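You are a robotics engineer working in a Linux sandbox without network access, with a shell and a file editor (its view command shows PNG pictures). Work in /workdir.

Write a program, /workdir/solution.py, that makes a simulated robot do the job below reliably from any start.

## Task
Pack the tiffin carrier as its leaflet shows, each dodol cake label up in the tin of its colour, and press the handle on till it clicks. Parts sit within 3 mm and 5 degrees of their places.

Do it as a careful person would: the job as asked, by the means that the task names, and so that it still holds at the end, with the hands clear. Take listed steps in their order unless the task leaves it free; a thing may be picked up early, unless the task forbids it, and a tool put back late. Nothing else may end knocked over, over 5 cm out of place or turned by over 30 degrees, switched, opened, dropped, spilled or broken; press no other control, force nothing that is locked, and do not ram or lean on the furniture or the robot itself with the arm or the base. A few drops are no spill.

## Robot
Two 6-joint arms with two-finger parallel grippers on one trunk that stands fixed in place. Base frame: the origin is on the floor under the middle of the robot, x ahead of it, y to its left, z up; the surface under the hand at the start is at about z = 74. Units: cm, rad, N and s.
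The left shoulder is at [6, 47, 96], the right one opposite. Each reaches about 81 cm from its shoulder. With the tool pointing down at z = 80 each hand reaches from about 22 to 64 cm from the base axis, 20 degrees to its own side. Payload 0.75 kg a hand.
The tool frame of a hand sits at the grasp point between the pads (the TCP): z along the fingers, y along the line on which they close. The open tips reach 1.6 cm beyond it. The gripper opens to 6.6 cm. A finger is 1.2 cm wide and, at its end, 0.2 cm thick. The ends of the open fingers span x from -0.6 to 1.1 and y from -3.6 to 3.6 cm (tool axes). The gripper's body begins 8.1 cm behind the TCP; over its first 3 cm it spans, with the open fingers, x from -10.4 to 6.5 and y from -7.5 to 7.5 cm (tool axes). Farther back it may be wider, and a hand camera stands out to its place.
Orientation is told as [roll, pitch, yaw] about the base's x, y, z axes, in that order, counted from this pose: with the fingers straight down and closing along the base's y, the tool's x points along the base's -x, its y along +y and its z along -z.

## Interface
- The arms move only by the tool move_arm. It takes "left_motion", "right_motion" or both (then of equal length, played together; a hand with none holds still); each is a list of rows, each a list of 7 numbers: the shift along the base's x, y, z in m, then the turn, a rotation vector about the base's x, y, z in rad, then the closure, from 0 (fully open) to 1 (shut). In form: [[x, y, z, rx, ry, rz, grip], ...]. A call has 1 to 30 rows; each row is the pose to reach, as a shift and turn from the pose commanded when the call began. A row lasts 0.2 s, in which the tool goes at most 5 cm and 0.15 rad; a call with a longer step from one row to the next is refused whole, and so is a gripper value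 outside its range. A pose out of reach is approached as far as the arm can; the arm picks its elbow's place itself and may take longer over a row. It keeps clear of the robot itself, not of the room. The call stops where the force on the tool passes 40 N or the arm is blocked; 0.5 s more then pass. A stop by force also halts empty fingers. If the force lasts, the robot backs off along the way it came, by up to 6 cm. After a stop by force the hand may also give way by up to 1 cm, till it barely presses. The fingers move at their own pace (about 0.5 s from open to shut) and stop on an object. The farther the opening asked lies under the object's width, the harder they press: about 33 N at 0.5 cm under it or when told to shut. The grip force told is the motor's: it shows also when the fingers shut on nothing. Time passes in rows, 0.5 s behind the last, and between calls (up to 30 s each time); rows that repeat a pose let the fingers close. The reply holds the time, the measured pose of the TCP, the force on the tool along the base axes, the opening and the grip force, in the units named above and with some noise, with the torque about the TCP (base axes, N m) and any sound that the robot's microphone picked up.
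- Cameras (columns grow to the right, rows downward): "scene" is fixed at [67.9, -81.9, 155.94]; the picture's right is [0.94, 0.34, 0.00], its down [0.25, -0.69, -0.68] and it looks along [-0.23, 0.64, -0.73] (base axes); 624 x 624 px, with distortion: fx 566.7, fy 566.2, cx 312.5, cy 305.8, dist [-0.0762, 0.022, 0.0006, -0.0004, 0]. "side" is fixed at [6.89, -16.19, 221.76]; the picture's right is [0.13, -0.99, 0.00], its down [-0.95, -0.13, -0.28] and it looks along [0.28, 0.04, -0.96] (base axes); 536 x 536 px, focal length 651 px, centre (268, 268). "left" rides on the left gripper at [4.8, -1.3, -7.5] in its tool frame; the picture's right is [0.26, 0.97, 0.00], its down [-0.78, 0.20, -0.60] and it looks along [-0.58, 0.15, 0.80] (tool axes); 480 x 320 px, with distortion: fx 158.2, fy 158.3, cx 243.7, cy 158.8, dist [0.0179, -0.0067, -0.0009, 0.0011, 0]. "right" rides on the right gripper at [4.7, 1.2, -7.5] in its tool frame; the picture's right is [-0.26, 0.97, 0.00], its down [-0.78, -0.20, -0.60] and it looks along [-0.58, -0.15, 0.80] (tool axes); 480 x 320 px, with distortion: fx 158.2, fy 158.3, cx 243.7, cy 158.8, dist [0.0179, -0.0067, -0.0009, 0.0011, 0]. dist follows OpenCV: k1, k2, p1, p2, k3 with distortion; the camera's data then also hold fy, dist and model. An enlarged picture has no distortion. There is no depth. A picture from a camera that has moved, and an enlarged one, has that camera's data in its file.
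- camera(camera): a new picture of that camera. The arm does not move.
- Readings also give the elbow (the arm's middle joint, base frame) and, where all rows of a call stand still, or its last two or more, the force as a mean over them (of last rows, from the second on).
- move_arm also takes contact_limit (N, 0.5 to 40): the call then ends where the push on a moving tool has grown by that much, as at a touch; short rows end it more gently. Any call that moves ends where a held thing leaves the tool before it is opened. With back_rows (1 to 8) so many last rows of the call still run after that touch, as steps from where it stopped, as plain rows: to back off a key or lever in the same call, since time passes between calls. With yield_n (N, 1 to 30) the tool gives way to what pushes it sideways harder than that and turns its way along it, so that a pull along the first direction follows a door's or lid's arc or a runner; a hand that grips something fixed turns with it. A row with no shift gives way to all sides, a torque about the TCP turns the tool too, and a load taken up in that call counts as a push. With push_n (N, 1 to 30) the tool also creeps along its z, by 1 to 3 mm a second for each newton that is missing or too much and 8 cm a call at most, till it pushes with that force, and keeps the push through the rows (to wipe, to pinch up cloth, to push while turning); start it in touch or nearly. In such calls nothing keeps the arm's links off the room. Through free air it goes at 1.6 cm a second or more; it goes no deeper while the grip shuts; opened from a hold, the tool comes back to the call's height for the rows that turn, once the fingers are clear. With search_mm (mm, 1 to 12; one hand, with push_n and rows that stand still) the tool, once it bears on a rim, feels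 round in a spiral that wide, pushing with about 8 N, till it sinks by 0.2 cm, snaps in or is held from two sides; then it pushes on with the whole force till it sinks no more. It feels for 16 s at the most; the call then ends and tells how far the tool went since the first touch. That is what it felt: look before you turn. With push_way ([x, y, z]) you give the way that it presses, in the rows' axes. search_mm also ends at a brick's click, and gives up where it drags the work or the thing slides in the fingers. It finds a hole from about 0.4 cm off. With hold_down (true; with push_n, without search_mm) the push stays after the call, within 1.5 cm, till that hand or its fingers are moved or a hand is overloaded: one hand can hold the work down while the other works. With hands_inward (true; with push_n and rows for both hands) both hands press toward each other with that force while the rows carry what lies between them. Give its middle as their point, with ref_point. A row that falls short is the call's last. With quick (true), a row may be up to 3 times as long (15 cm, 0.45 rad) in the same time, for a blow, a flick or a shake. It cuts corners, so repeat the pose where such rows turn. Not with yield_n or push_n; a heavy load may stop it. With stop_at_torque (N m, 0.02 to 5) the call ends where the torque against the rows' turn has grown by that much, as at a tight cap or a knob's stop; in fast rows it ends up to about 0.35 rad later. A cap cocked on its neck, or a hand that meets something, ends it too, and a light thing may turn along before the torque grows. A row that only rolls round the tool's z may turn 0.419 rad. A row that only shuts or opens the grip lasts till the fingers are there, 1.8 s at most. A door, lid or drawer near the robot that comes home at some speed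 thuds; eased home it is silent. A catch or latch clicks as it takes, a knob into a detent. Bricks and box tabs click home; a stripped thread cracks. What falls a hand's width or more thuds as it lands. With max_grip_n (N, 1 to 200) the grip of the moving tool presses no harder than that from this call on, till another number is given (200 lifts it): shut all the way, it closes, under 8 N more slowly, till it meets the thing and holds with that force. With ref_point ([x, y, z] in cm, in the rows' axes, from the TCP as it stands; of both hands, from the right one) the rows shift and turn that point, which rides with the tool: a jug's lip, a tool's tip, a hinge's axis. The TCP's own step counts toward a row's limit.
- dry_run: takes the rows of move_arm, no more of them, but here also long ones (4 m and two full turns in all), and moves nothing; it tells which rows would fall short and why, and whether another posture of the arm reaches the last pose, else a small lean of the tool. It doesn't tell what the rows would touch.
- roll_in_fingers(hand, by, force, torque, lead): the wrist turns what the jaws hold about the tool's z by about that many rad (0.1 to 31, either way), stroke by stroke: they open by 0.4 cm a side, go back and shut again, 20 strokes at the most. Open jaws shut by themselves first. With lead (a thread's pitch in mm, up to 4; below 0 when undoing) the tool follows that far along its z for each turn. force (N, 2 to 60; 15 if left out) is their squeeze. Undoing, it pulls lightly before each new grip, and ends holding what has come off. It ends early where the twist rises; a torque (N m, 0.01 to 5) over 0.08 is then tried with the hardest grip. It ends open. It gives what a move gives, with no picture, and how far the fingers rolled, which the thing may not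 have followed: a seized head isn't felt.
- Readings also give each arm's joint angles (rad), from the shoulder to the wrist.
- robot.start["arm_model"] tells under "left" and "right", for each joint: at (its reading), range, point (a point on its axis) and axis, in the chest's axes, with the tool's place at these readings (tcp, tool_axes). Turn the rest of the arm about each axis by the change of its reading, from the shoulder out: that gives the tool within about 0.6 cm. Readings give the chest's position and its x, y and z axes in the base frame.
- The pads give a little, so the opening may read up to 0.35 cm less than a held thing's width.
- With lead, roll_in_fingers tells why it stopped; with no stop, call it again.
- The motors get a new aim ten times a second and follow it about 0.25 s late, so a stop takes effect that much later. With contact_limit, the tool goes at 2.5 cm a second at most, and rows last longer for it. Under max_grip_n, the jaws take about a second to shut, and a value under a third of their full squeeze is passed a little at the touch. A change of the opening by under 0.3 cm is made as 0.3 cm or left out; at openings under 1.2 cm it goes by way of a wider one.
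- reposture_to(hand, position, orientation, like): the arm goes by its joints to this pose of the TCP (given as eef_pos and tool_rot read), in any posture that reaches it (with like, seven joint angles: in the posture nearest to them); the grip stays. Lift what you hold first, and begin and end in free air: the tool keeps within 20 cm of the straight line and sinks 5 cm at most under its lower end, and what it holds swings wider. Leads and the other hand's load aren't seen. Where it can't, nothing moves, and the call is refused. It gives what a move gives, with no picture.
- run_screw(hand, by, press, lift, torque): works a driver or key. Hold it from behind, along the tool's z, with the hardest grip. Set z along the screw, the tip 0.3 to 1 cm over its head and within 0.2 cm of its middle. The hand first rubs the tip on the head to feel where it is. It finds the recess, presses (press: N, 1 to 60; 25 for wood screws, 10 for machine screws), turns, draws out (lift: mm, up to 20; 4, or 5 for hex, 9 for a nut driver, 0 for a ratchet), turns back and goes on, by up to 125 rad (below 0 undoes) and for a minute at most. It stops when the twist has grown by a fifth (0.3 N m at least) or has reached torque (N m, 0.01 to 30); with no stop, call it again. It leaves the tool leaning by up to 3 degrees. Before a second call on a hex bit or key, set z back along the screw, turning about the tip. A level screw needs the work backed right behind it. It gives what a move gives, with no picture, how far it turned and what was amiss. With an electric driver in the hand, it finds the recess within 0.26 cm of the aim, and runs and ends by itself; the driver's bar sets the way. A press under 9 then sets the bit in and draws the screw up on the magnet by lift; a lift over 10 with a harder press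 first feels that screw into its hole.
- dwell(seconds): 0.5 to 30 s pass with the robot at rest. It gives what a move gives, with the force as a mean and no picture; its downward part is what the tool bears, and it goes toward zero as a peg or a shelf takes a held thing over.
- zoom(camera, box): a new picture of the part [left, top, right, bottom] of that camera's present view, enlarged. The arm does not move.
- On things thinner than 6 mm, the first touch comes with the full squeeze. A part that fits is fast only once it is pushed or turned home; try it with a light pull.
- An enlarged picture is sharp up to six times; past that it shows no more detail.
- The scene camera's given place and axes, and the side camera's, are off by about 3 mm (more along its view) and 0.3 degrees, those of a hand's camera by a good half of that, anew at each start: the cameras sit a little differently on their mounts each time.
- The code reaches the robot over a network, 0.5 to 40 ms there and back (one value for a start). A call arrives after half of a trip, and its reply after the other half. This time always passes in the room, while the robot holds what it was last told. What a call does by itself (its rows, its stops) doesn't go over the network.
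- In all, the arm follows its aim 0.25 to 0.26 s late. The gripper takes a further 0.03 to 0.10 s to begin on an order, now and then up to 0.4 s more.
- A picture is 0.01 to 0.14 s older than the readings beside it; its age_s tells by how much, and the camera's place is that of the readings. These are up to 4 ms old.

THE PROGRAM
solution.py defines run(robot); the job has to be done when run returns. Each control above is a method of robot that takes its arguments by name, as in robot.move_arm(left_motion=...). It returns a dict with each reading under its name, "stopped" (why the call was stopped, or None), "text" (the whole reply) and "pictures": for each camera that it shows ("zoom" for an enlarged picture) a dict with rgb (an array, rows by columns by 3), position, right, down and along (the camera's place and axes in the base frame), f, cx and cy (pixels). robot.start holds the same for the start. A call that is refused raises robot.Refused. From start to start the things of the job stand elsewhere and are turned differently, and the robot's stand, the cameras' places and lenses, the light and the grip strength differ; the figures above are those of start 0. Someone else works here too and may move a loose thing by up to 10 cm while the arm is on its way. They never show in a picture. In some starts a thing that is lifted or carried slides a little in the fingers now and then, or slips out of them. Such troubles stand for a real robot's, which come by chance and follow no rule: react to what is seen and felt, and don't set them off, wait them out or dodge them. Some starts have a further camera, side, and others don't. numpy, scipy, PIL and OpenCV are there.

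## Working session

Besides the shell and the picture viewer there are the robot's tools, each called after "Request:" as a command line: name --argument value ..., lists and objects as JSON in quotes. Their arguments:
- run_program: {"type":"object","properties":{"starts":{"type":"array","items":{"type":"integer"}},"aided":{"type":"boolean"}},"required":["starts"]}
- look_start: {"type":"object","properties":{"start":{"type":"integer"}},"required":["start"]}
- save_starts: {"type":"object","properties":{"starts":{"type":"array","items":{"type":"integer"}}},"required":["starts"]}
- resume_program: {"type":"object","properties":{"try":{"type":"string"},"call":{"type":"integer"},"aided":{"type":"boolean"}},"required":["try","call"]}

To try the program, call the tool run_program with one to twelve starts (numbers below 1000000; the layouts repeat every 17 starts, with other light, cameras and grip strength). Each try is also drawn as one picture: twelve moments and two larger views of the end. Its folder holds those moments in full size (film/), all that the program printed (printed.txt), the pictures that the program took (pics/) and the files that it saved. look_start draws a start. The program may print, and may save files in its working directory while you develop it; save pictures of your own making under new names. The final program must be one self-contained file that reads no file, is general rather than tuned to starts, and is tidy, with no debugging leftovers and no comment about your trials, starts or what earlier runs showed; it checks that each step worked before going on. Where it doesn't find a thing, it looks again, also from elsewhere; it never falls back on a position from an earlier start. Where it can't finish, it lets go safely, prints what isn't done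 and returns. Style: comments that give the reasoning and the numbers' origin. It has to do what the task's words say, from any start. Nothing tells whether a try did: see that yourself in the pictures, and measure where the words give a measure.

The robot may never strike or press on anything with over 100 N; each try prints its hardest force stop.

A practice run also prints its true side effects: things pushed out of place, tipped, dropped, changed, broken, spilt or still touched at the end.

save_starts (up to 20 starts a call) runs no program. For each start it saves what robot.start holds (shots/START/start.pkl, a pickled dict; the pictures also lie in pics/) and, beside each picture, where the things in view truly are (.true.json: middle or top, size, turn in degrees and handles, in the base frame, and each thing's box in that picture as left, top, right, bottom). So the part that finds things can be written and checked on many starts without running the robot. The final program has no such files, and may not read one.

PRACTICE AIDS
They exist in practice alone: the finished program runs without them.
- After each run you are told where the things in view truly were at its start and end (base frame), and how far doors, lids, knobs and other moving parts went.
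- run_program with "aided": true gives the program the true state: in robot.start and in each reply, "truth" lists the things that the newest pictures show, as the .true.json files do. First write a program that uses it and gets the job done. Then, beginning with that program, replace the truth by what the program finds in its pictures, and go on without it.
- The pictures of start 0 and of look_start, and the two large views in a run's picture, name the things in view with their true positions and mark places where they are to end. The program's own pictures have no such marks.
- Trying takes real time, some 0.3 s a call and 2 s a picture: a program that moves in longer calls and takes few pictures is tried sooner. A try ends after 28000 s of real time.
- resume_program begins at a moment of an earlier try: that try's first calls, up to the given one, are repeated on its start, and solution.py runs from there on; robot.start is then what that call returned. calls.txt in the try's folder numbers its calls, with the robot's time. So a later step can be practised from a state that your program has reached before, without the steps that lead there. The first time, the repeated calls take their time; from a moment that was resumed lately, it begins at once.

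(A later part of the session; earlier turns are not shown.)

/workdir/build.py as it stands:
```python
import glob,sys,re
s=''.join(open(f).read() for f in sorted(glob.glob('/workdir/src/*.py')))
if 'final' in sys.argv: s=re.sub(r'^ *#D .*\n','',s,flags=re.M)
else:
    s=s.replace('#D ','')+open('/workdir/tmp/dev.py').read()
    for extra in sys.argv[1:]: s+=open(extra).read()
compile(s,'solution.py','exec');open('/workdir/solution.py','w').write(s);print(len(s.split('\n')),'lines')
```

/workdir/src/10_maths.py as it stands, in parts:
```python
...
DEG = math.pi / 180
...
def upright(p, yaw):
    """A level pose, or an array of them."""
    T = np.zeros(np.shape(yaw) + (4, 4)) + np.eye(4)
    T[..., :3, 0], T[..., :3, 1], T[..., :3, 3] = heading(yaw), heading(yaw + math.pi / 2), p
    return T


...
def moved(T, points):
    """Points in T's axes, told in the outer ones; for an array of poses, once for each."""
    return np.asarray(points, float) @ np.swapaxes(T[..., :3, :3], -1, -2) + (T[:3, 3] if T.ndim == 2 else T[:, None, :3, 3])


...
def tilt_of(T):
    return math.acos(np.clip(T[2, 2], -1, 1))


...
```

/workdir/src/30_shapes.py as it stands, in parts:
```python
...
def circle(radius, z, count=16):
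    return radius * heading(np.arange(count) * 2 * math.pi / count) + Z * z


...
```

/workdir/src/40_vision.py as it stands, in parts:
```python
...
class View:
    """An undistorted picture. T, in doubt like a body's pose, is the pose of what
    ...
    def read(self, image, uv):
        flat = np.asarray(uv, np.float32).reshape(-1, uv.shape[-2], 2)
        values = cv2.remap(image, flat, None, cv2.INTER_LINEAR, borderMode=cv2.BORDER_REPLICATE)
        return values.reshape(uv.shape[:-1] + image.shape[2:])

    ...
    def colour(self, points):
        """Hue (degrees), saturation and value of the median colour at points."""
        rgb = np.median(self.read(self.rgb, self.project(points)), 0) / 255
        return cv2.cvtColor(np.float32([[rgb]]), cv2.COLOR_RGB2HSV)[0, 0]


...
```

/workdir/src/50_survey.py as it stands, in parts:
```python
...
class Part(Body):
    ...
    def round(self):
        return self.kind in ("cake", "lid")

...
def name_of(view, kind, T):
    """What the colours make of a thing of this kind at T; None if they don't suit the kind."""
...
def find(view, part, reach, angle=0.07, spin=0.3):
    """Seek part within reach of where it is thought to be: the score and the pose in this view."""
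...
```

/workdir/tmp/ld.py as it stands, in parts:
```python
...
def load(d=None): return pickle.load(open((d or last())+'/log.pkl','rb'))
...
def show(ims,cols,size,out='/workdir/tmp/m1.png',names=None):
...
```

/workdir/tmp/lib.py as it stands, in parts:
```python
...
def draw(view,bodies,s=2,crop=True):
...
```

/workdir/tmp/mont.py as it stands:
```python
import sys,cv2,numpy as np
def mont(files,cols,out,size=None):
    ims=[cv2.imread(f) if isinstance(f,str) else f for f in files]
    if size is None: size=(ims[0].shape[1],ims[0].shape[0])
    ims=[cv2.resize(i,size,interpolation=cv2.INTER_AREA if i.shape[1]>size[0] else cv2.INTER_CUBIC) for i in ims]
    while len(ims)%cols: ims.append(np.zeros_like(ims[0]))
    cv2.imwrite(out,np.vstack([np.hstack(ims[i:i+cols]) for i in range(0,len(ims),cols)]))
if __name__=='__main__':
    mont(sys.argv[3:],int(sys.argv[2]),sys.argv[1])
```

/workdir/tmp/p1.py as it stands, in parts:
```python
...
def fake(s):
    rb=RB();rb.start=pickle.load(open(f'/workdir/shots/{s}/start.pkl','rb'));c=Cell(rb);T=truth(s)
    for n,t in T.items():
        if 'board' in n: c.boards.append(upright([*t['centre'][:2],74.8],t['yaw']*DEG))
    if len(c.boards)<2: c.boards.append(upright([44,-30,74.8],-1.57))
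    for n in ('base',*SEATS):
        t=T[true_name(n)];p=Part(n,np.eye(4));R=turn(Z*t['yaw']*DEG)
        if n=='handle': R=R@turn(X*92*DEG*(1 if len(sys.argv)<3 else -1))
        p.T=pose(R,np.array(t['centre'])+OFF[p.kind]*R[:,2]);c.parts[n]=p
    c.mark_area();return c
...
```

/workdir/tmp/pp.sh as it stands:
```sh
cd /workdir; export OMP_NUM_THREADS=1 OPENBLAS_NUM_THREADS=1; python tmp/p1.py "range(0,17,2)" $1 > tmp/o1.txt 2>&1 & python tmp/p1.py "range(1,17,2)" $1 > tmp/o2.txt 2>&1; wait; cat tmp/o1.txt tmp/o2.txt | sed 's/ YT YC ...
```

View /workdir/start0/pics/000_side.png

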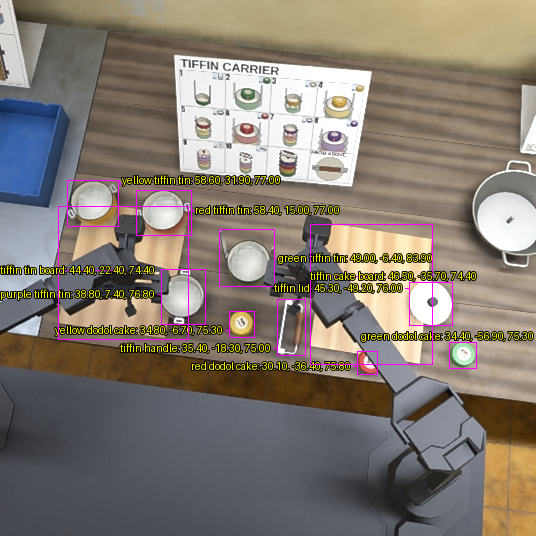

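```bash
cd /workdir && sed -i "s/74.8\],t\['yaw'\]\*DEG))/74.8],(t['yaw']+90)*DEG))/; s/upright(\[44,-30,74.8\],-1.57)/upright([44,-30,74.8],0)/" tmp/p1.py && python build.py && sh tmp/pp.sh; cat src/40_vision.py
```

```text
1858 lines
0 6s pc:r0(57,-42) base:r0(44,-30) GC yt:l26(45,-4) rt:l14(33,-6) pt:l0(33,-3) HANDLE90
2 14s rc:r14(39,-30) base:r27(54,-34) GC pt:l0(53,18) yt:l0(39,0) rt:l0(39,1) pt:l0(39,1) HANDLE90
4 14s gc:r0(36,-31) lid:r0(35,-12~) base:r10(54,-33) GC yt:l26(47,-3) rt:l26(47,-3) pt:r27(38,-31) h:r27(36,-7) HANDLE80
6 12s yc:r14(38,-16) h:r1(46,-6) base:r10(45,-28) GC yt:l10(32,1) rt:l0(32,1) pt:l0(30,-3) PT pc:l0(30,-1) PC LID HANDLE90
8 8s lid:r0(54,-40~) h:r19(28,-11) base:r0(44,-28) GC yt:l14(44,0) rt:l0(41,0) pt:l0(30,4) HANDLE90
10 12s rc:r0(35,-30) h:r1(35,-7) base:r48(48,-21) GC pt:l0(50,10) yt:l0(33,6) rt:l0(33,6) pt:l0(39,1) PT pc:r38(35,-33) PC LID HANDLE90
12 10s gc:r0(32,-31) yc:r26(32,-18~) h:r19(27,-5) base:r0(44,-25) GC yt:l0(42,1) rt:l0(42,0) pt:l0(42,1) HANDLE90
14 8s yc:r26(36,-34) h:r14(37,-1) base:r38(47,-25) GC yt:l27(45,-3) rt:l26(45,-3) pt:l14(45,-1) HANDLE90
16 0s pc:r0(53,-30) base:r0(47,-18) GC yt:l38(33,-4) rt:l0(33,-4) pt:l0(33,-3) HANDLE80
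1 10s lid:r0(33,-30) base:r0(50,-34) GC yt:l0(41,0) rt:l0(30,-9) pt:l14(30,-9) h:r12(42,-11) HANDLE90
3 15s yc:r0(36,-21) h:r14(36,-8) base:l38(51,-7) base:r26(50,-22) GC pt:l0(39,24) yt:l0(36,3) rt:l0(36,1) pt:l0(36,1) PT pc:r14(36,-33) PC LID HANDLE90
5 6s yc:r38(30,-31) rc:r0(33,-24) base:r0(44,-15) GC yt:l0(29,-3) rt:l0(29,-3) pt:l0(29,-1) HANDLE90
7 6s gc:r0(53,-31) rc:r26(41,-31) base:r0(47,-19) GC yt:l0(32,-3) rt:l0(33,-3) pt:l0(32,-1) h:r1(35,-47) HANDLE90
9 6s pc:r0(44,-43) base:r0(50,-31) GC yt:l26(47,-3) rt:l0(36,-1) pt:l0(36,-1) h:r38(34,-5) HANDLE90
11 1s pc:r0(30,-27) base:r10(42,-15) GC yt:l0(29,4) rt:l0(29,-1) pt:l0(29,-1) HANDLE90
13 8s gc:r38(42,-13) base:r38(53,-31) GC yt:l0(41,1) rt:l0(42,1) pt:l0(33,6) h:r38(35,-9) HANDLE90
15 7s h:r1(32,-17) base:r0(45,-31) GC yt:l26(42,-6) YT yc:r38(45,-13) YC rt:l0(41,0) pt:l0(32,-3) HANDLE90
# ----------------------------------------------------------------------------
# Seeing: fitting the shapes' edges to the edges in pictures
# ----------------------------------------------------------------------------

def doubts(across, height, tilt, spin):
    """Standard deviations of a pose: shifts along, then turns about the base's axes."""
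    return np.array([across, across, height, tilt, tilt, spin])


SURE = doubts(1e-3, 1e-3, 1e-5, 1e-5)
# Fixed draws from a normal distribution, to spread trial poses over a doubt.
DRAWS = np.vstack([np.zeros(6), np.random.default_rng(0).normal(size=(399, 6))])


class Body:
    """A shape at a pose T, believed beforehand to lie within doubt of prior."""

    def __init__(self, shape, T, doubt=SURE):
        self.shape, self.T, self.prior, self.doubt = shape, T, T, doubt


class View:
    """An undistorted picture. T, in doubt like a body's pose, is the pose of what
    carries the camera: the tool for a hand's camera, else the camera itself."""

    def __init__(self, picture, doubt=SURE, tool=None):
        told = camera_pose(picture)
        self.T = self.prior = told if tool is None else tool
        self.mount, self.doubt = inverse(self.T) @ told, doubt
        self.f, self.centre = picture["f"], np.array([picture["cx"], picture["cy"]])
        self.rgb = np.asarray(picture["rgb"], np.float32)
        self.size = np.array(self.rgb.shape[1::-1])
        self.screens = []  # (shape, the body or view it is fixed to, its pose on that, margin)
        # The root evens out contrast between dark and light surroundings. Colour is
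        # tripled, as wood on wood differs in little else, and smoothed more, being grainier.
        root = np.sqrt(self.rgb / 255 + 0.01)
        self.image = (cv2.GaussianBlur(root, (0, 0), 0.7)
                      + 2 * cv2.GaussianBlur(root - root.mean(2, keepdims=True), (0, 0), 1.3))
        self.cache = {}

    @property
    def camera(self):
        return self.T @ self.mount

    def project(self, points):
        C = self.camera
        c = (points - C[:3, 3]) @ C[:3, :3]
        return self.centre + self.f * c[..., :2] / np.maximum(c[..., 2:], 0.1)

    def scale(self, point):
        """Pixels to a centimetre near point."""
        return self.f / max(moved(inverse(self.camera), point)[2], 1.0)

    def from_above(self, middle, reach, scale=8.0):
        """The picture as if the camera looked straight down at the square round middle.

        In it, a thing that is moved over the table keeps its size and nearly its outline.
        """
        eye, size = self.camera[:3, 3], int(2 * reach * scale)
        centre = size / 2 + scale * (eye - middle)[:2] * [1, -1]
        square = corners([-reach, reach], [-reach, reach], [0]) / 4 + middle
        warp = cv2.getPerspectiveTransform(
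            np.float32(self.project(square)), np.float32(size / 2 + scale * (square - middle)[:, :2] * [1, -1]))
        rgb = cv2.warpPerspective(self.rgb, warp, (size, size), borderMode=cv2.BORDER_REPLICATE)
        return View(dict(rgb=rgb, position=eye, right=X, down=-Y, along=-Z, f=scale * (eye - middle)[2],
                         cx=centre[0], cy=centre[1]))

    def screen(self, *bodies):
        self.screens += [(body.shape, body, np.eye(4), 0.08) for body in bodies]

    def shows(self, points, own=None):
        """Which points are in the picture and behind no screen but the body own."""
        uv = self.project(points)
        seen = np.all((uv > 2) & (uv < self.size - 3), -1)
        for shape, owner, T, margin in self.screens:
            if owner is not own or shape is not own.shape:
                back = inverse(owner.T @ T)
                seen &= ~shape.hides(moved(back, points), moved(back, self.camera[:3, 3]), margin)
        return seen

    def read(self, image, uv):
        flat = np.asarray(uv, np.float32).reshape(-1, uv.shape[-2], 2)
        values = cv2.remap(image, flat, None, cv2.INTER_LINEAR, borderMode=cv2.BORDER_REPLICATE)
        return values.reshape(uv.shape[:-1] + image.shape[2:])

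    def slope(self, blur):
        """The colours' slopes along both picture axes at this blur, and a faint edge's slope."""
        blur = round(2 * max(blur, 0.8)) / 2
        if blur not in self.cache:
            smooth = cv2.GaussianBlur(self.image, (0, 0), blur)
            dx, dy = (cv2.Sobel(smooth, cv2.CV_32F, *k, scale=1 / 8) for k in ((1, 0), (0, 1)))
            grain = np.median(np.hypot(dx[::4, ::4], dy[::4, ::4]).sum(2))
            self.cache[blur] = dx, dy, max(2.5 * grain, 0.02 / blur)
        return self.cache[blur]

    def strength(self, uv, normals, signs, blur):
        """0..1: how much of an edge lies at uv across the normals, lighter where signs say."""
        dx, dy, faint = self.slope(blur)
        return edge_strength(self.read(dx, uv), self.read(dy, uv), normals, signs, faint)

    def strength_maps(self, step, border):
        """The strength at every step-th pixel, for 16 normals with a sign and 8 without."""
        if (step, border) not in self.cache:
            dx, dy, faint = self.slope(0.6 * step)
            maps = [edge_strength(dx[::step, ::step], dy[::step, ::step],
                                  np.float32(heading(k * math.pi / 8)[:2]), np.float32(k < 16), faint)
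                    for k in range(24)]
            self.cache[step, border] = np.pad(np.float32(maps), ((0, 0), (border, border + 1), (border, border + 1)))
        return self.cache[step, border]

    def outline(self, body, keyed=None):
        """The body's edge samples that show: their points, pixels, normals and signs."""
        T = body.T
        s, seen = body.shape.edges(moved(inverse(T), self.camera[:3, 3]))
        s = s[seen if keyed is None else seen & ((s[:, 12] > 0) == keyed)]
        s = s[self.shows(moved(T, s[:, :3]), body)]
        points = moved(T, s[:, :3])
        uv = self.project(points)
        tangents = unit(self.project(points + 0.01 * s[:, 3:6] @ T[:3, :3].T) - uv)
        normals = tangents[:, ::-1] * [1, -1]
        lighter = self.project(points + 0.01 * s[:, 6:9] @ T[:3, :3].T) - uv
        return points, uv, normals, np.sign((lighter * normals).sum(1).round(9))

    def rates(self, points, normals, pivot):
        """Pixels by which points cross their edges for each of six motions about pivot."""
        C = self.camera
        c = (points - C[:3, 3]) @ C[:3, :3]
        across = (np.c_[normals, -(normals * c[:, :2]).sum(1) / c[:, 2]] * self.f / c[:, 2:]) @ C[:3, :3].T
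        return np.c_[across, np.cross(points - pivot, across)]

    def colour(self, points):
        """Hue (degrees), saturation and value of the median colour at points."""
        rgb = np.median(self.read(self.rgb, self.project(points)), 0) / 255
        return cv2.cvtColor(np.float32([[rgb]]), cv2.COLOR_RGB2HSV)[0, 0]


def edge_strength(dx, dy, normals, signs, faint):
    """Slope across an edge counts for it and slope along it against it; it saturates past faint."""
    across = dx * normals[..., :1] + dy * normals[..., 1:]
    along = dy * normals[..., :1] - dx * normals[..., 1:]
    ones = np.ones(3, np.float32)
    size = (np.where(signs == 0, np.abs(across) @ ones, signs * (across @ ones)) - np.abs(along) @ ones).clip(0)
    return size / (size + faint)


def match(views, body, keyed=None):
    """0..1: the mean edge strength under the body's outline; little if little of it shows."""
    total, count = 0.0, 0
    for view in views:
        _, uv, normals, signs = view.outline(body, keyed)
        if len(uv):
            total += view.strength(uv, normals, signs, 1.0).sum()
            count += len(uv)
    return total / (count + 10)


def edge_offsets(view, body, reach):
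    """For each edge sample: its point, normal, the offset (px) to the picture's edge, a weight."""
    points, uv, normals, signs = view.outline(body)
    if len(uv) == 0:
        return points, normals, np.zeros(0), np.zeros(0)
    reach = max(reach * view.scale(body.T[:3, 3]), 2.0)
    ticks = np.linspace(-reach, reach, 21)
    profile = view.strength(uv[:, None] + ticks[:, None] * normals[:, None], normals[:, None],
                            signs[:, None], reach / 8)
    left, mid, right = profile[:, :-2], profile[:, 1:-1], profile[:, 2:]
    merit = mid * ((mid > left) & (mid >= right)) * np.exp(-1.5 * (ticks[1:-1] / reach) ** 2)
    best = (np.arange(len(uv)), merit.argmax(1))
    fine = 0.5 * (left[best] - right[best]) / np.minimum(left[best] - 2 * mid[best] + right[best], -1e-6)
    return (points, normals, ticks[1:-1][best[1]] + fine.clip(-0.5, 0.5) * (ticks[1] - ticks[0]),
            mid[best] ** 2 * (merit[best] > 0))


def adjust(views, bodies, reach=0.3, rounds=6):
    """Fit bodies and cameras together by least squares on the edge offsets.

    Edges are sought within reach cm at first and ever nearer after. The priors
    hold whatever the pictures leave open.
    """
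    free = [*views, *bodies]
    stiffness = np.diag(np.concatenate([k.doubt for k in free]) ** -2.0)
    for span in np.geomspace(reach, 0.1, rounds):
        rows, offsets, weights, widths = [], [], [], []
        for v, view in enumerate(views):
            for b, body in enumerate(bodies, len(views)):
                points, normals, offset, weight = edge_offsets(view, body, span)
                J = np.zeros((len(points), len(free), 6))
                J[:, b] = view.rates(points, normals, body.T[:3, 3])
                J[:, v] = -view.rates(points, normals, view.T[:3, 3])
                rows.append(J.reshape(len(points), 6 * len(free)))
                offsets.append(offset)
                weights.append(weight)
                widths.append(np.full(len(points), max(0.35 * span * view.scale(body.T[:3, 3]), 0.7)))
        J, offset, weight, width = (np.concatenate(k) for k in (rows, offsets, weights, widths))
        pull = np.concatenate([difference(k.T, k.prior) for k in free])
        d = 0 * pull
        for _ in range(4):
            # Edge errors are far from independent, hence twice the width as their deviation.
            w = weight / (1 + ((offset - J @ d) / width) ** 2) ** 2 / (2 * width) ** 2
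            d = np.linalg.solve(J.T @ (w[:, None] * J) + stiffness, J.T @ (w * offset) + stiffness @ pull)
        for k, step in zip(free, d.reshape(-1, 6)):
            k.T = nudged(k.T, step)


def scan(view, body, poses, reach, grain=0.15, keyed=None, apart=None):
    """Try each of poses at every shift across the line of sight, up to reach cm in steps of grain.

    Gives (score, pose) pairs, the best first: one for each of poses or, with
    apart, one for each place that is the best within so many cm.
    """
    start, scale = body.T, view.scale(body.T[:3, 3])
    step = max(2, round(grain * scale))
    border = 4 * math.ceil(reach * scale / step / 4)
    maps, width = view.strength_maps(step, border), 2 * border + 1
    scores = np.zeros((len(poses), width, width), np.float32)
    for score, body.T in zip(scores, poses):
        _, uv, normals, signs = view.outline(body, keyed)
        sector = np.round(np.arctan2(normals[:, 1], normals[:, 0]) * 8 / math.pi).astype(int)
        sector = np.where(signs == 0, 16 + sector % 8, (sector + 8 * (signs < 0)) % 16)
        picks = np.c_[sector, np.round(uv / step).astype(int)][::1 + len(uv) // 200]
        for k, u, v in picks:
            score += maps[k, v:v + width, u:u + width]
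        score /= len(picks) + 10
    body.T = start
    if apart is None:
        peaks = [(k, *divmod(score.argmax(), width)) for k, score in enumerate(scores)]
    else:
        best = scores.max(0)
        tops = np.argwhere((best == ndimage.maximum_filter(best, round(2 * apart * scale / step))) & (best > 0.1))
        peaks = [(scores[:, v, u].argmax(), v, u) for v, u in tops]
    peaks.sort(key=lambda peak: -scores[peak])
    return [(scores[k, v, u], shifted(poses[k], view.camera[:3, :2] @ [u - border, v - border] * step / scale))
            for k, v, u in peaks]


def seek(view, body, doubt, reach, trials=60):
    """The score and the pose, within about doubt of the body's, that suit this one picture best.

    Edge fits stick at wrong edges a few millimetres off, so the most promising
    of many trial poses are fitted, and then poses close to the best of these.
    """
    kept = body.T, body.prior, body.doubt, view.T, view.prior, view.doubt
    guess, view.prior, view.doubt, body.doubt = body.T, view.T, SURE, doubt
    poses, fits = [nudged(guess, d * doubt) for d in DRAWS[:trials]], []
    for grain, count in ((0.2, 4), (0.1, 3)):
        for _, T in scan(view, body, poses, reach, grain)[:count]:
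            body.T, body.prior = T, pose(guess[:3, :3], T[:3, 3])
            adjust([view], [body])
            unlikely = ((difference(guess, body.T) / doubt)[3:] ** 2).sum()
            fits.append((match([view], body) - 0.003 * unlikely, body.T))
        best = max(fits, key=lambda fit: fit[0])
        poses, reach = [nudged(best[1], 0.4 * d * doubt) for d in DRAWS[:1 + trials // 2]], min(reach, 0.8)
    body.T, body.prior, body.doubt, view.T, view.prior, view.doubt = kept
    return best


def best_spin(view, body, span):
    """The body's pose when turned about its own axis, by up to span, to suit its keyed edges."""
    turns = [body.T @ pose(turn(Z * a)) for a in np.arange(-span, span, 2 * DEG)]
    found = scan(view, body, turns, 0.3, 0.07, keyed=True)[0][1]
    return pose(found[:3, :3], body.T[:3, 3])
```

Request:
run_program --starts '[0,2]' --aided true

```text
start 0: the program ran to its end; ended at 71 s after 34 calls; force stops 0; side effects: none; picture: runs/009_start0/film.png
truly, at the start (base frame, cm): green tiffin tin middle [49.0, -6.4, 83.9], turned -102.0 degrees; green dodol cake middle [34.4, -56.9, 75.3], turned -117.0 degrees; yellow tiffin tin middle [58.6, 31.9, 77.0], turned 132.0 degrees; yellow dodol cake middle [34.8, -6.7, 75.3], turned -144.0 degrees; red tiffin tin middle [58.4, 15.0, 77.0], turned 107.0 degrees; red dodol cake middle [30.1, -36.4, 75.8], turned -3.0 degrees; purple tiffin tin middle [38.8, 7.4, 76.8], turned 2.0 degrees; purple dodol cake middle [50.2, -24.6, 76.1], turned -99.0 degrees; tiffin lid middle [45.3, -49.2, 76.0], turned -179.0 degrees; tiffin handle middle [35.4, -18.3, 75.0], turned -2.0 degrees; tiffin tin board middle [44.4, 22.4, 74.4], turned -91.0 degrees; tiffin cake board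 middle [46.5, -35.7, 74.4], turned -92.0 degrees
truly, at the end (base frame, cm): green tiffin tin middle [49.0, -6.4, 83.9], turned -102.0 degrees; green dodol cake middle [34.4, -56.9, 75.3], turned -117.0 degrees; yellow tiffin tin middle [58.6, 31.9, 77.0], turned 132.0 degrees; yellow dodol cake middle [34.8, -6.7, 75.3], turned -144.0 degrees; red tiffin tin middle [58.4, 15.0, 77.0], turned 107.0 degrees; red dodol cake middle [30.1, -36.4, 75.8], turned -3.0 degrees; purple tiffin tin middle [38.8, 7.4, 76.8], turned 2.0 degrees; purple dodol cake middle [57.4, -43.6, 76.1], turned -164.0 degrees; tiffin lid middle [45.3, -49.2, 76.0], turned -179.0 degrees; tiffin handle middle [35.4, -18.3, 75.0], turned -2.0 degrees
Traceback (most recent call last):
  File "solution.py", line 1853, in run
    try: real_run(robot)
         ~~~~~~~~^^^^^^^
  File "solution.py", line 1806, in run
    raise Trouble(f"missing {packer.missing}")
<run_path>.Trouble: missing ['purple cake']

start 2: the program ran to its end; ended at 183 s after 98 calls; force stops 0; side effects: none; picture: runs/009_start2/film.png
truly, at the start (base frame, cm): green tiffin tin middle [55.6, -7.6, 83.9], turned -77.0 degrees; green dodol cake middle [39.0, -52.8, 75.8], turned 112.0 degrees; yellow tiffin tin middle [56.5, 32.1, 77.0], turned -90.0 degrees; yellow dodol cake middle [54.2, -19.3, 75.3], turned -12.0 degrees; red tiffin tin middle [40.8, 28.9, 77.0], turned 87.0 degrees; red dodol cake middle [62.8, -35.9, 76.1], turned 15.0 degrees; purple tiffin tin middle [40.6, 2.3, 76.2], turned -11.0 degrees; purple dodol cake middle [40.1, -40.8, 76.1], turned 96.0 degrees; tiffin lid middle [52.1, -52.1, 76.0], turned -167.0 degrees; tiffin handle middle [42.4, -15.6, 75.0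], turned -87.0 degrees; tiffin cake board middle [50.6, -38.0, 74.4], turned -86.0 degrees; tiffin tin board middle [53.1, 24.0, 74.4], turned -90.0 degrees
truly, at the end (base frame, cm): green tiffin tin middle [50.3, -32.1, 84.7], turned -159.0 degrees; green dodol cake middle [39.1, -52.8, 75.8], turned 105.0 degrees; yellow tiffin tin middle [56.5, 32.1, 77.0], turned -90.0 degrees; yellow dodol cake middle [50.1, -46.3, 76.1], turned -16.0 degrees; red tiffin tin middle [40.8, 28.9, 77.0], turned 87.0 degrees; red dodol cake middle [60.9, -46.3, 76.1], turned 0.0 degrees; purple tiffin tin middle [40.6, 2.3, 76.2], turned -11.0 degrees; purple dodol cake middle [40.1, -40.8, 76.1], turned 96.0 degrees; tiffin lid middle [50.3, -58.1, 75.4], turned -169.0 degrees; tiffin handle middle [42.4, -15.6, 75.0], turned -87.0 degrees; tiffin cake board middle [50.6, -38.0, 74.4], turned -86.0 degrees; stirrer pan middle [73.0, -66.5, 77.6], turned -90.0 degrees
ution.py", line 298, in go
    return self.follow(self.line(goal, step), **options)
           ~~~~~~~~~~~^^^^^^^^^^^^^^^^^^^^^^^^^^^^^^^^^^
  File "solution.py", line 270, in follow
    raise Trouble(f"the {self.hand} arm stopped: {reply['stopped']}")
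<run_path>.Trouble: the right arm stopped: stopped in row 6 (right hand): the held thing left the tool; the commanded pose is now the measured one
```

```bash
cd /workdir && cut -c1-200 runs/009_start0/dbg.txt | head -40; cut -c1-200 runs/009_start2/dbg.txt | head -90; ls runs/009_start0 runs/009_start0/pics | head -40
```

```text
  0   travel left n=11 least=5.8 ends=5.8 top=104 to [ 11.  20. 104.]
  1   travel right n=13 least=5.8 ends=5.8 top=104 to [ 11. -20. 104.]
  5 survey: boards=2 missing=[] 
  6 MOVE purple cake right final=False lean=1 level=False [ 50.1 -24.7  77. ] -> [ 57.5 -43.5  77.4] vs[-0.1 -0.1 -0.4 t1/0 y0]
  6   travel right n=31 least=4.4 ends=4.4 top=104 to [ 50.1 -24.8  85.8]
 11   sight purple cake 0.80 d=(-0.14 -0.22 0.20|-2.0 1.7 -0.0)
 11      err=(-0.02 0.00 -0.11|1.4 -1.2 -0.0) vs[-0.1 -0.1 -0.3 t1/0 y0]
 14   sight purple cake 0.76 d=(-0.16 0.20 0.07|-0.8 -1.5 -0.0)
 14      err=(0.09 -0.11 -0.15|1.9 -0.2 -0.1) vs[-0.2 -0.0 -0.2 t0/0 y0]
 18   at grasp d=(0.01 -0.34 -0.05|-0.4 0.2 0.0)
 19   opening 5.5
 21   hold purple cake 0.73 d=(0.16 0.43 0.19|0.1 0.3 0.0) vs[-0.3 -0.4 -0.4 t1/0 y0]
 21   travel right n=54 least=4.0 ends=4.0 top=81 to [ 57.1 -43.6  80.5]
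 24   hold purple cake 0.72 d=(-0.02 -0.02 -0.14|0.3 -0.0 -0.0) vs[-0.0 0.4 0.1 t3/3 y0]
 27   put d=(-0.01 0.03 0.52|0.1 -0.5 -0.1)
 29   travel right n=32 least=4.3 ends=4.3 top=104 to [ 11. -20. 104.]
 34 survey: boards=2 missing=['purple cake'] 
 34 Traceback (most recent call last):
  File "solution.py", line 1853, in run
    try: real_run(robot)
         ~~~~~~~~^^^^^^^
  File "solution.py", line 1806, in run
    raise Trouble(f"missing {packer.missing}")
<run_path>.Trouble: missing ['purple cake']

 34 cpu 19
  0   travel left n=11 least=5.8 ends=5.8 top=105 to [ 11.  20. 104.]
  1   travel right n=12 least=5.8 ends=5.8 top=104 to [ 11. -20. 104.]
  5 survey: boards=2 missing=[] 
  6 MOVE red cake right final=False lean=14 level=False [ 62.6 -36.6  77. ] -> [ 60.5 -46.5  77.4] vs[-0.3 -0.7 -0.4 t1/0 y0]
  6   travel right n=28 least=5.8 ends=5.8 top=104 to [ 60.6 -37.8  85.5]
 10   sight red cake 0.72 d=(0.26 0.56 0.03|-0.3 1.8 -0.0)
 10      err=(-0.17 -0.26 -0.06|-0.2 -0.5 -0.1) vs[-0.1 -0.4 -0.4 t1/0 y0]
 13   sight red cake 0.70 d=(0.06 0.16 0.13|-0.9 1.0 0.0)
 13      err=(-0.21 -0.36 -0.13|0.3 -1.0 -0.2) vs[-0.1 -0.3 -0.3 t1/0 y0]
 17   at grasp d=(0.04 -0.01 0.13|0.0 -0.1 -0.0)
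 18   opening 5.48
 20   hold red cake 0.79 d=(-0.10 -0.18 -0.08|-1.1 -1.0 0.0) vs[0.1 -0.1 -0.2 t2/0 y0]
 20   travel right n=8 least=3.0 ends=3.0 top=85 to [ 60.4 -46.3  80.8]
 22   hold red cake 0.81 d=(-0.00 -0.00 0.00|0.0 0.1 0.0) vs[-0.0 -0.2 -0.2 t2/2 y0]
 25   put d=(0.20 -0.05 0.27|-0.1 -0.5 -0.0)
 27   travel right n=28 least=4.2 ends=3.7 top=104 to [ 11. -20. 104.]
 31 survey: boards=2 missing=[] 
 32 MOVE yellow cake right final=False lean=14 level=True [ 53.9 -20.4  76.6] -> [ 50.  -46.5  77.4] vs[-0.3 -1.1 0.0 t0/0 y0]
 32   travel right n=48 least=4.0 ends=4.0 top=101 to [ 51.6 -21.   85.1]
 37   sight yellow cake 0.68 d=(0.49 0.02 -0.29|-0.8 0.3 -0.0)
 37      err=(-0.42 -0.35 0.19|0.9 -0.9 -0.2) vs[-0.1 -1.0 -0.0 t0/0 y0]
 39   sight yellow cake 0.69 d=(-0.03 0.18 0.08|-0.7 -0.3 0.0)
 39      err=(-0.41 -0.46 0.10|1.5 -0.7 -0.2) vs[-0.1 -0.9 -0.0 t0/0 y0]
 43   at grasp d=(-0.18 0.10 0.05|0.1 0.2 0.0)
 44   opening 5.45
 46   hold yellow cake 0.79 d=(-0.18 -0.19 -0.14|-0.8 -0.5 -0.0) vs[0.1 -0.7 0.1 t1/1 y0]
 46   travel right n=56 least=4.1 ends=1.9 top=85 to [ 50.  -46.3  80.9]
 49   hold yellow cake 0.78 d=(0.03 -0.06 -0.14|2.0 0.1 -0.0) vs[-0.1 -0.1 -0.0 t17/17 y0]
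 52   put d=(-0.03 0.01 0.15|0.0 0.0 0.1)
 54   travel right n=25 least=4.0 ends=4.0 top=104 to [ 11. -20. 104.]
 58 survey: boards=2 missing=[] 
 59 MOVE base right final=False lean=0 level=True [55.2 -8.8 78.5] -> [ 50.  -33.   79.3] vs[-0.4 -1.2 0.0 t0/0 y-1]
 59   travel right n=17 least=1.7 ends=1.7 top=100 to [ 51.3 -11.6  86.9]
 63   sight base 0.52 d=(0.42 0.23 -0.10|-1.3 0.2 -3.2)
 63      err=(-0.53 -0.68 0.09|2.6 -0.9 1.8) vs[-0.2 -0.9 0.0 t0/0 y-2]
 65   sight base 0.58 d=(-0.02 -0.06 0.01|0.4 0.1 0.7)
 65      err=(-0.53 -0.63 0.10|2.3 -0.9 1.4) vs[-0.2 -1.0 0.0 t0/0 y-2]
 69   at grasp d=(-0.17 -0.08 0.03|0.2 0.3 -0.1)
 70   opening 0.25
 72   hold base 0.68 d=(0.00 0.09 -0.03|-0.5 -0.1 0.0) vs[-0.2 -1.0 0.0 t1/2 y-3]
 72   travel right n=16 least=4.5 ends=2.2 top=85 to [ 46.6 -29.4  82.2]
 74   hold base 0.71 d=(0.05 -0.04 -0.72|0.8 -0.3 0.0) vs[-0.2 -0.9 0.8 t3/2 y-2]
 77   put d=(-0.02 -0.08 0.03|-0.1 0.1 -0.0)
 79   travel right n=31 least=1.8 ends=1.0 top=104 to [ 11. -20. 104.]
 85 survey: boards=2 missing=[] 
 86 MOVE green cake right final=False lean=9 level=False [ 38.8 -53.7  76.9] -> [ 53.  -15.   76.6] vs[-0.3 -0.6 -0.1 t12/12 y0]
 86   travel right n=32 least=3.9 ends=5.8 top=104 to [ 37.3 -53.8  85.6]
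 90   sight green cake 0.68 d=(-0.01 0.46 -0.10|-0.1 1.0 -0.0)
 90      err=(-0.16 -0.42 -0.02|-0.3 -1.1 -0.3) vs[-0.3 -0.4 -0.2 t11/12 y0]
 93   sight green cake 0.63 d=(0.10 0.20 0.09|1.8 -0.1 0.0)
 93      err=(-0.21 -0.49 -0.06|-1.4 -0.9 -0.3) vs[-0.2 -0.4 -0.1 t12/12 y0]
 96   at grasp d=(-0.06 0.00 0.00|0.1 0.1 -0.2)
 97   opening 5.49
 98   ## stopped in row 6 (right hand): the held thing left the tool; the commanded pose is now the measured one
 98 Traceback (most recent call last):
  File "solution.py", line 1853, in run
    try: real_run(robot)
         ~~~~~~~~^^^^^^^
  File "solution.py", line 1809, in run
    packer.step(site)
    ~~~~~~~~~~~^^^^^^
  File "solution.py", line 1794, in step
    self.pick(move.arm, part, move.grasp)
    ~~~~~~~~~^^^^^^^^^^^^^^^^^^^^^^^^^^^^
  File "solution.py", line 1602, in pick
    arm.go(shifted(arm.tool, LIFT * Z), 1.0)
    ~~~~~~^^^^^^^^^^^^^^^^^^^^^^^^^^^^^^^^^^
  File "solution.py", line 298, in go
    return self.follow(self.line(goal, step), **options)
           ~~~~~~~~~~~^^^^^^^^^^^^^^^^^^^^^^^^^^^^^^^^^^
  File "solution.py", line 270, in follow
    raise Trouble(f"the {self.hand} arm stopped: {reply['stopped']}")
<run_path>.Trouble: the right arm stopped: stopped in row 6 (right hand): the held thing left the tool; the commanded pose is now the measured one

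 98 cpu 29
runs/009_start0:
calls.txt
dbg.txt
film
film.png
log.pkl
pics
printed.txt
solution.py

runs/009_start0/pics:
000_left.json
000_left.png
000_right.json
000_right.png
000_scene.json
000_scene.png
000_side.json
000_side.png
004_zoom.json
004_zoom.png
005_zoom.json
005_zoom.png
006_zoom.json
006_zoom.png
007_zoom.json
007_zoom.png
014_zoom.json
014_zoom.png
018_zoom.json
018_zoom.png
026_zoom.json
026_zoom.png
031_zoom.json
031_zoom.png
041_zoom.json
041_zoom.png
042_zoom.json
042_zoom.png
043_zoom.json
```

```bash
cd /workdir && cat tmp/lib.py tmp/ld.py tmp/replay.py; grep -n "" runs/009_start2/calls.txt | tail -8 | cut -c1-260
```

```text
import sys;sys.path.insert(0,'/workdir/tmp')
from ld import *
for f in sorted(glob.glob('/workdir/src/*.py')): exec(compile(open(f).read(),f,'exec'))
def draw(view,bodies,s=2,crop=True):
    im=cv2.resize((255*(view.rgb/255)**.7).astype(np.uint8),None,fx=s,fy=s,interpolation=cv2.INTER_CUBIC);U=[]
    for b,col in zip(bodies,[(0,255,0),(255,0,255),(0,200,255),(255,120,0)]*3):
        _,uv,n,_=view.outline(b);U.append(uv)
        for p in uv: cv2.circle(im,tuple(np.round(((p+.5)*s-.5)*8).astype(int)),7,col,-1,cv2.LINE_AA,3)
    U=np.vstack(U)
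    if crop and len(U)>5:
        a=((U.min(0)-15)*s).astype(int).clip(0);b=((U.max(0)+15)*s).astype(int);im=im[a[1]:b[1],a[0]:b[0]]
    return im
def kind_of(n): return 'base' if n.startswith('green tiffin') else n.split()[-1]
def truth_of(L): return [kw['T'] for n,kw,r in L if n=='tag' and kw['name']=='truth'][0]
def true_name(n): return dict(base='green tiffin tin',lid='tiffin lid',handle='tiffin handle').get(n) or n.replace(' tin',' tiffin tin').replace(' cake',' dodol cake')
OFF=dict(base=-5.45,tin=2.25,cake=1.3,lid=-.8,handle=-2.45)
def versus(part,t):
    c=part.T[:3,3]-OFF[part.kind]*part.T[:3,2]
    return c-t['centre'],tilt_of(part.T)/DEG-t['tilt'],0 if part.round else wrap(yaw_of(part.T)/DEG-t['yaw'],180)
import pickle,glob,sys,cv2,numpy as np
sys.path.insert(0,'/workdir/tmp')
from mont import mont
np.set_printoptions(suppress=True,linewidth=200,precision=2)
def last(): return sorted(glob.glob('/workdir/runs/*'))[-1]
def load(d=None): return pickle.load(open((d or last())+'/log.pkl','rb'))
def tagged(L):
    out={}
    for i,(n,kw,r) in enumerate(L):
        if n=='tag' and i+1<len(L) and L[i+1][2].get('pictures'): out[kw['name']]=list(L[i+1][2]['pictures'].values())[0]
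    return out
def show(ims,cols,size,out='/workdir/tmp/m1.png',names=None):
    res=[]
    for k,im in enumerate(ims):
        s=min(size[0]/im.shape[1],size[1]/im.shape[0]);a=cv2.resize(im[...,::-1],None,fx=s,fy=s,interpolation=cv2.INTER_CUBIC if s>1 else cv2.INTER_AREA)
        b=np.zeros((size[1],size[0],3),np.uint8);b[:a.shape[0],:a.shape[1]]=a[:size[1],:size[0]]
        if names: cv2.putText(b,str(names[k]),(4,14),0,.5,(0,0,0),3);cv2.putText(b,str(names[k]),(4,14),0,.5,(0,255,255),1)
        res.append(b)
    mont(res,cols,out)
# runs solution.py (dev build) on the replies of an earlier try, as far as they last
import sys,pickle,os,numpy as np
class End(Exception): pass
class Replay:
    Refused=ValueError
    def __init__(s,d):
        s.L=[e for e in pickle.load(open(d+'/log.pkl','rb')) if e[0]!='tag'];s.start=s.L[0][2];s.k=0
    def __getattr__(s,n):
        def f(**kw):
            s.k+=1
            if s.k>=len(s.L) or s.L[s.k][0]!=n: raise End(f'{s.k} {n}')
            return s.L[s.k][2]
        return f
if __name__=='__main__':
    r=Replay(sys.argv[1]);os.chdir('/workdir/tmp');G={};exec(compile(open('/workdir/solution.py').read(),'/workdir/solution.py','exec'),G);G['Rec'].save=lambda s:0;G['run'](r)
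91:91 173.1 s move_arm
92:92 174.2 s move_arm
93:93 174.2 s zoom
94:94 175.5 s move_arm
95:95 176.8 s move_arm
96:96 178.4 s move_arm
97:97 180.3 s move_arm
98:98 182.6 s move_arm
```

View /workdir/runs/009_start2/film.png

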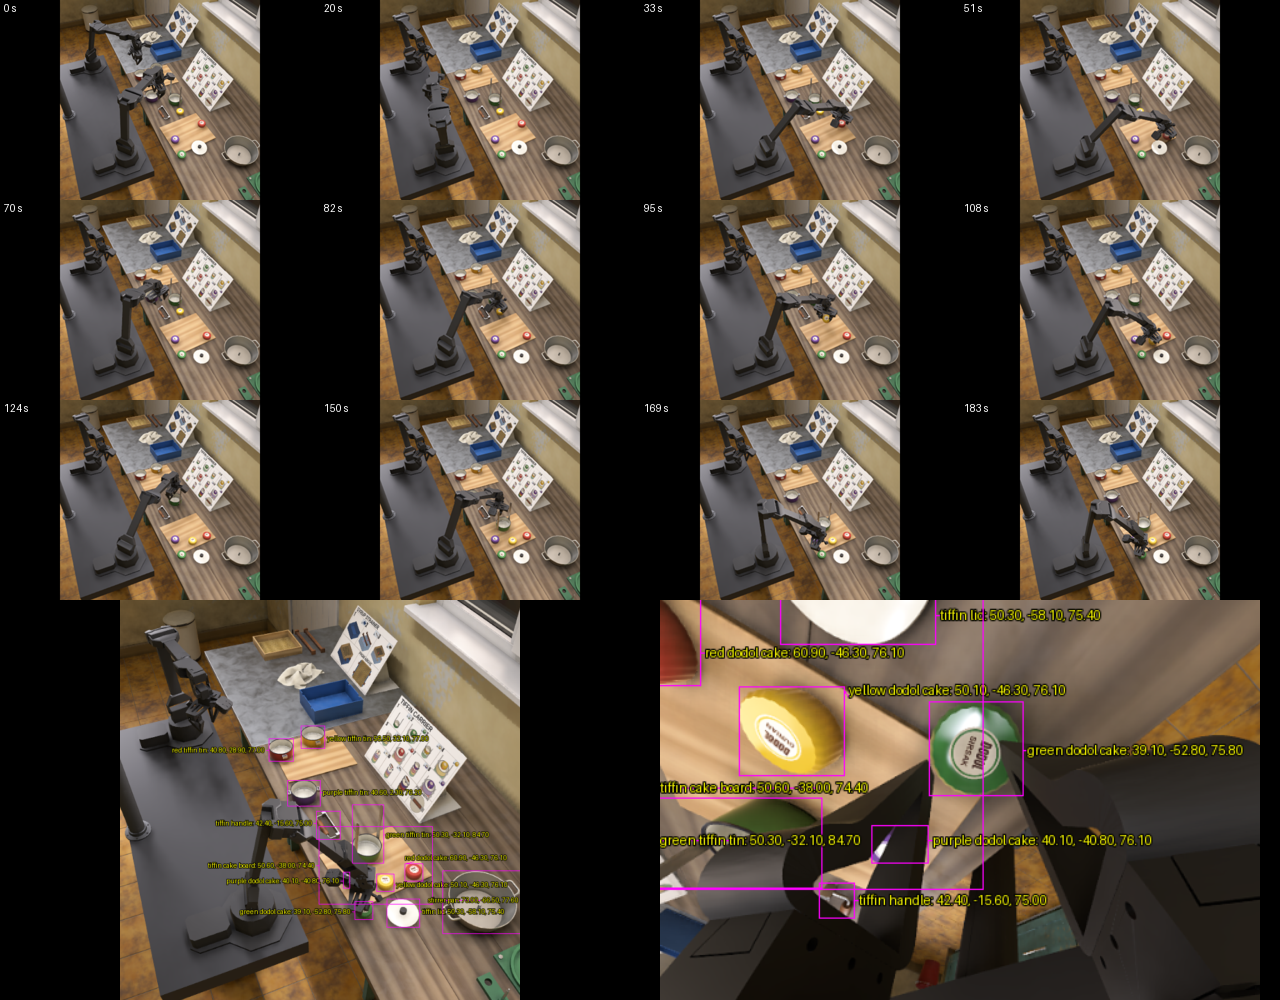

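```bash
cd /workdir && cat > tmp/a1.py <<'E'
exec(open('/workdir/tmp/lib.py').read())
L=[e for e in load('/workdir/runs/009_start2') if e[0]!='tag']
for i in (18,19,44,45,47,48,50,70,71,96,97,98):
    n,kw,r=L[i]
    if n=='move_arm': print(i,len(kw['right_motion']),r['time'],r['right_opening'],r['right_finger_force'],r['right_wrist_force'],r['right_eef_pos'],[(t['centre'],t['tilt']) for t in r.get('truth',[]) if t['name'].startswith('yellow dodol' if i<60 else 'green dodol')],list(r['pictures']))
L=load('/workdir/runs/009_start0')
P=[r['pictures']['zoom'] for n,kw,r in L if n=='zoom'];print(len(P))
tg=[kw for n,kw,r in L if n=='tag'][-1]
v=View(P[-3]);p=Part('purple cake',upright([57.5,-43.5,77.4],0))
sc,p.T=find(v,p,1.5);print(sc,p.T[:3,3],tilt_of(p.T)/DEG,name_of(v,'cake',p.T),v.colour(moved(p.T,circle(2.0,0))),v.colour(moved(p.T,circle(1.1,0))))
print([ (v.colour(moved(p.T,circle(*k)))).round(2) for k in ((2.3,0),(2.7,-.4),(2.75,-1.3))])
show([draw(v,[p],4),draw(v,[p],1,False)],2,(400,400))
E
python tmp/a1.py
```

```text
18 3 41.5 5.48 2.4 [-12.3, -2.3, 3.3] [62.93, -35.87, 77.12] [([54.2, -19.3, 75.3], 0)] []
19 6 43.3 5.48 2.8 [2.2, -0.2, -6.1] [62.65, -35.89, 79.8] [([54.2, -19.3, 75.3], 0)] []
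44 3 86.1 5.45 5.5 [-8.4, -6.2, 2.1] [54.35, -19.64, 76.4] [([54.2, -19.3, 75.3], 0)] []
45 6 87.8 5.45 5.1 [1.2, 0.5, -6.4] [54.18, -19.81, 79.16] [([54.0, -19.5, 78.1], 1)] []
47 30 95.1 5.43 4.6 [10.3, 3.2, -4.3] [50.82, -34.33, 85.47] [([51.4, -33.8, 84.3], 22)] []
48 28 101.2 5.43 4.8 [4.8, 0.8, -1.5] [50.6, -44.27, 85.08] [([51.0, -44.7, 83.9], 17)] []
50 15 105.0 5.43 5.2 [-0.1, 0.9, 2.7] [50.1, -46.23, 79.78] [([50.0, -46.5, 78.5], 3)] []
70 3 135.4 0.25 33.6 [-1.8, -2.1, 5.4] [51.78, -10.77, 77.82] [([39.0, -52.8, 75.8], 12)] []
71 6 137.1 0.25 33.0 [0.8, 0.3, -7.5] [51.7, -10.81, 80.08] [([39.0, -52.8, 75.8], 12)] []
96 5 178.4 6.6 0.0 [-4.5, 0.5, 3.7] [38.84, -52.79, 76.81] [([39.0, -52.8, 75.8], 12)] []
97 3 180.3 5.49 2.8 [-3.2, 0.3, 2.8] [39.02, -52.75, 76.81] [([38.9, -53.0, 75.8], 12)] []
98 6 182.6 3.6 0.0 [0.6, -0.4, 0.7] [39.02, -52.74, 80.35] [([39.1, -52.8, 75.8], 12)] []
11
0.4335083509307264 [ 57.32 -43.86  76.96] 0.8551438796714896 None [257.89   0.     1.  ] [303.59   0.     1.  ]
[array([206.45,   0.  ,   1.  ], dtype=float32), array([289.36,   0.28,   0.6 ], dtype=float32), array([333.75,   0.22,   0.61], dtype=float32)]
```

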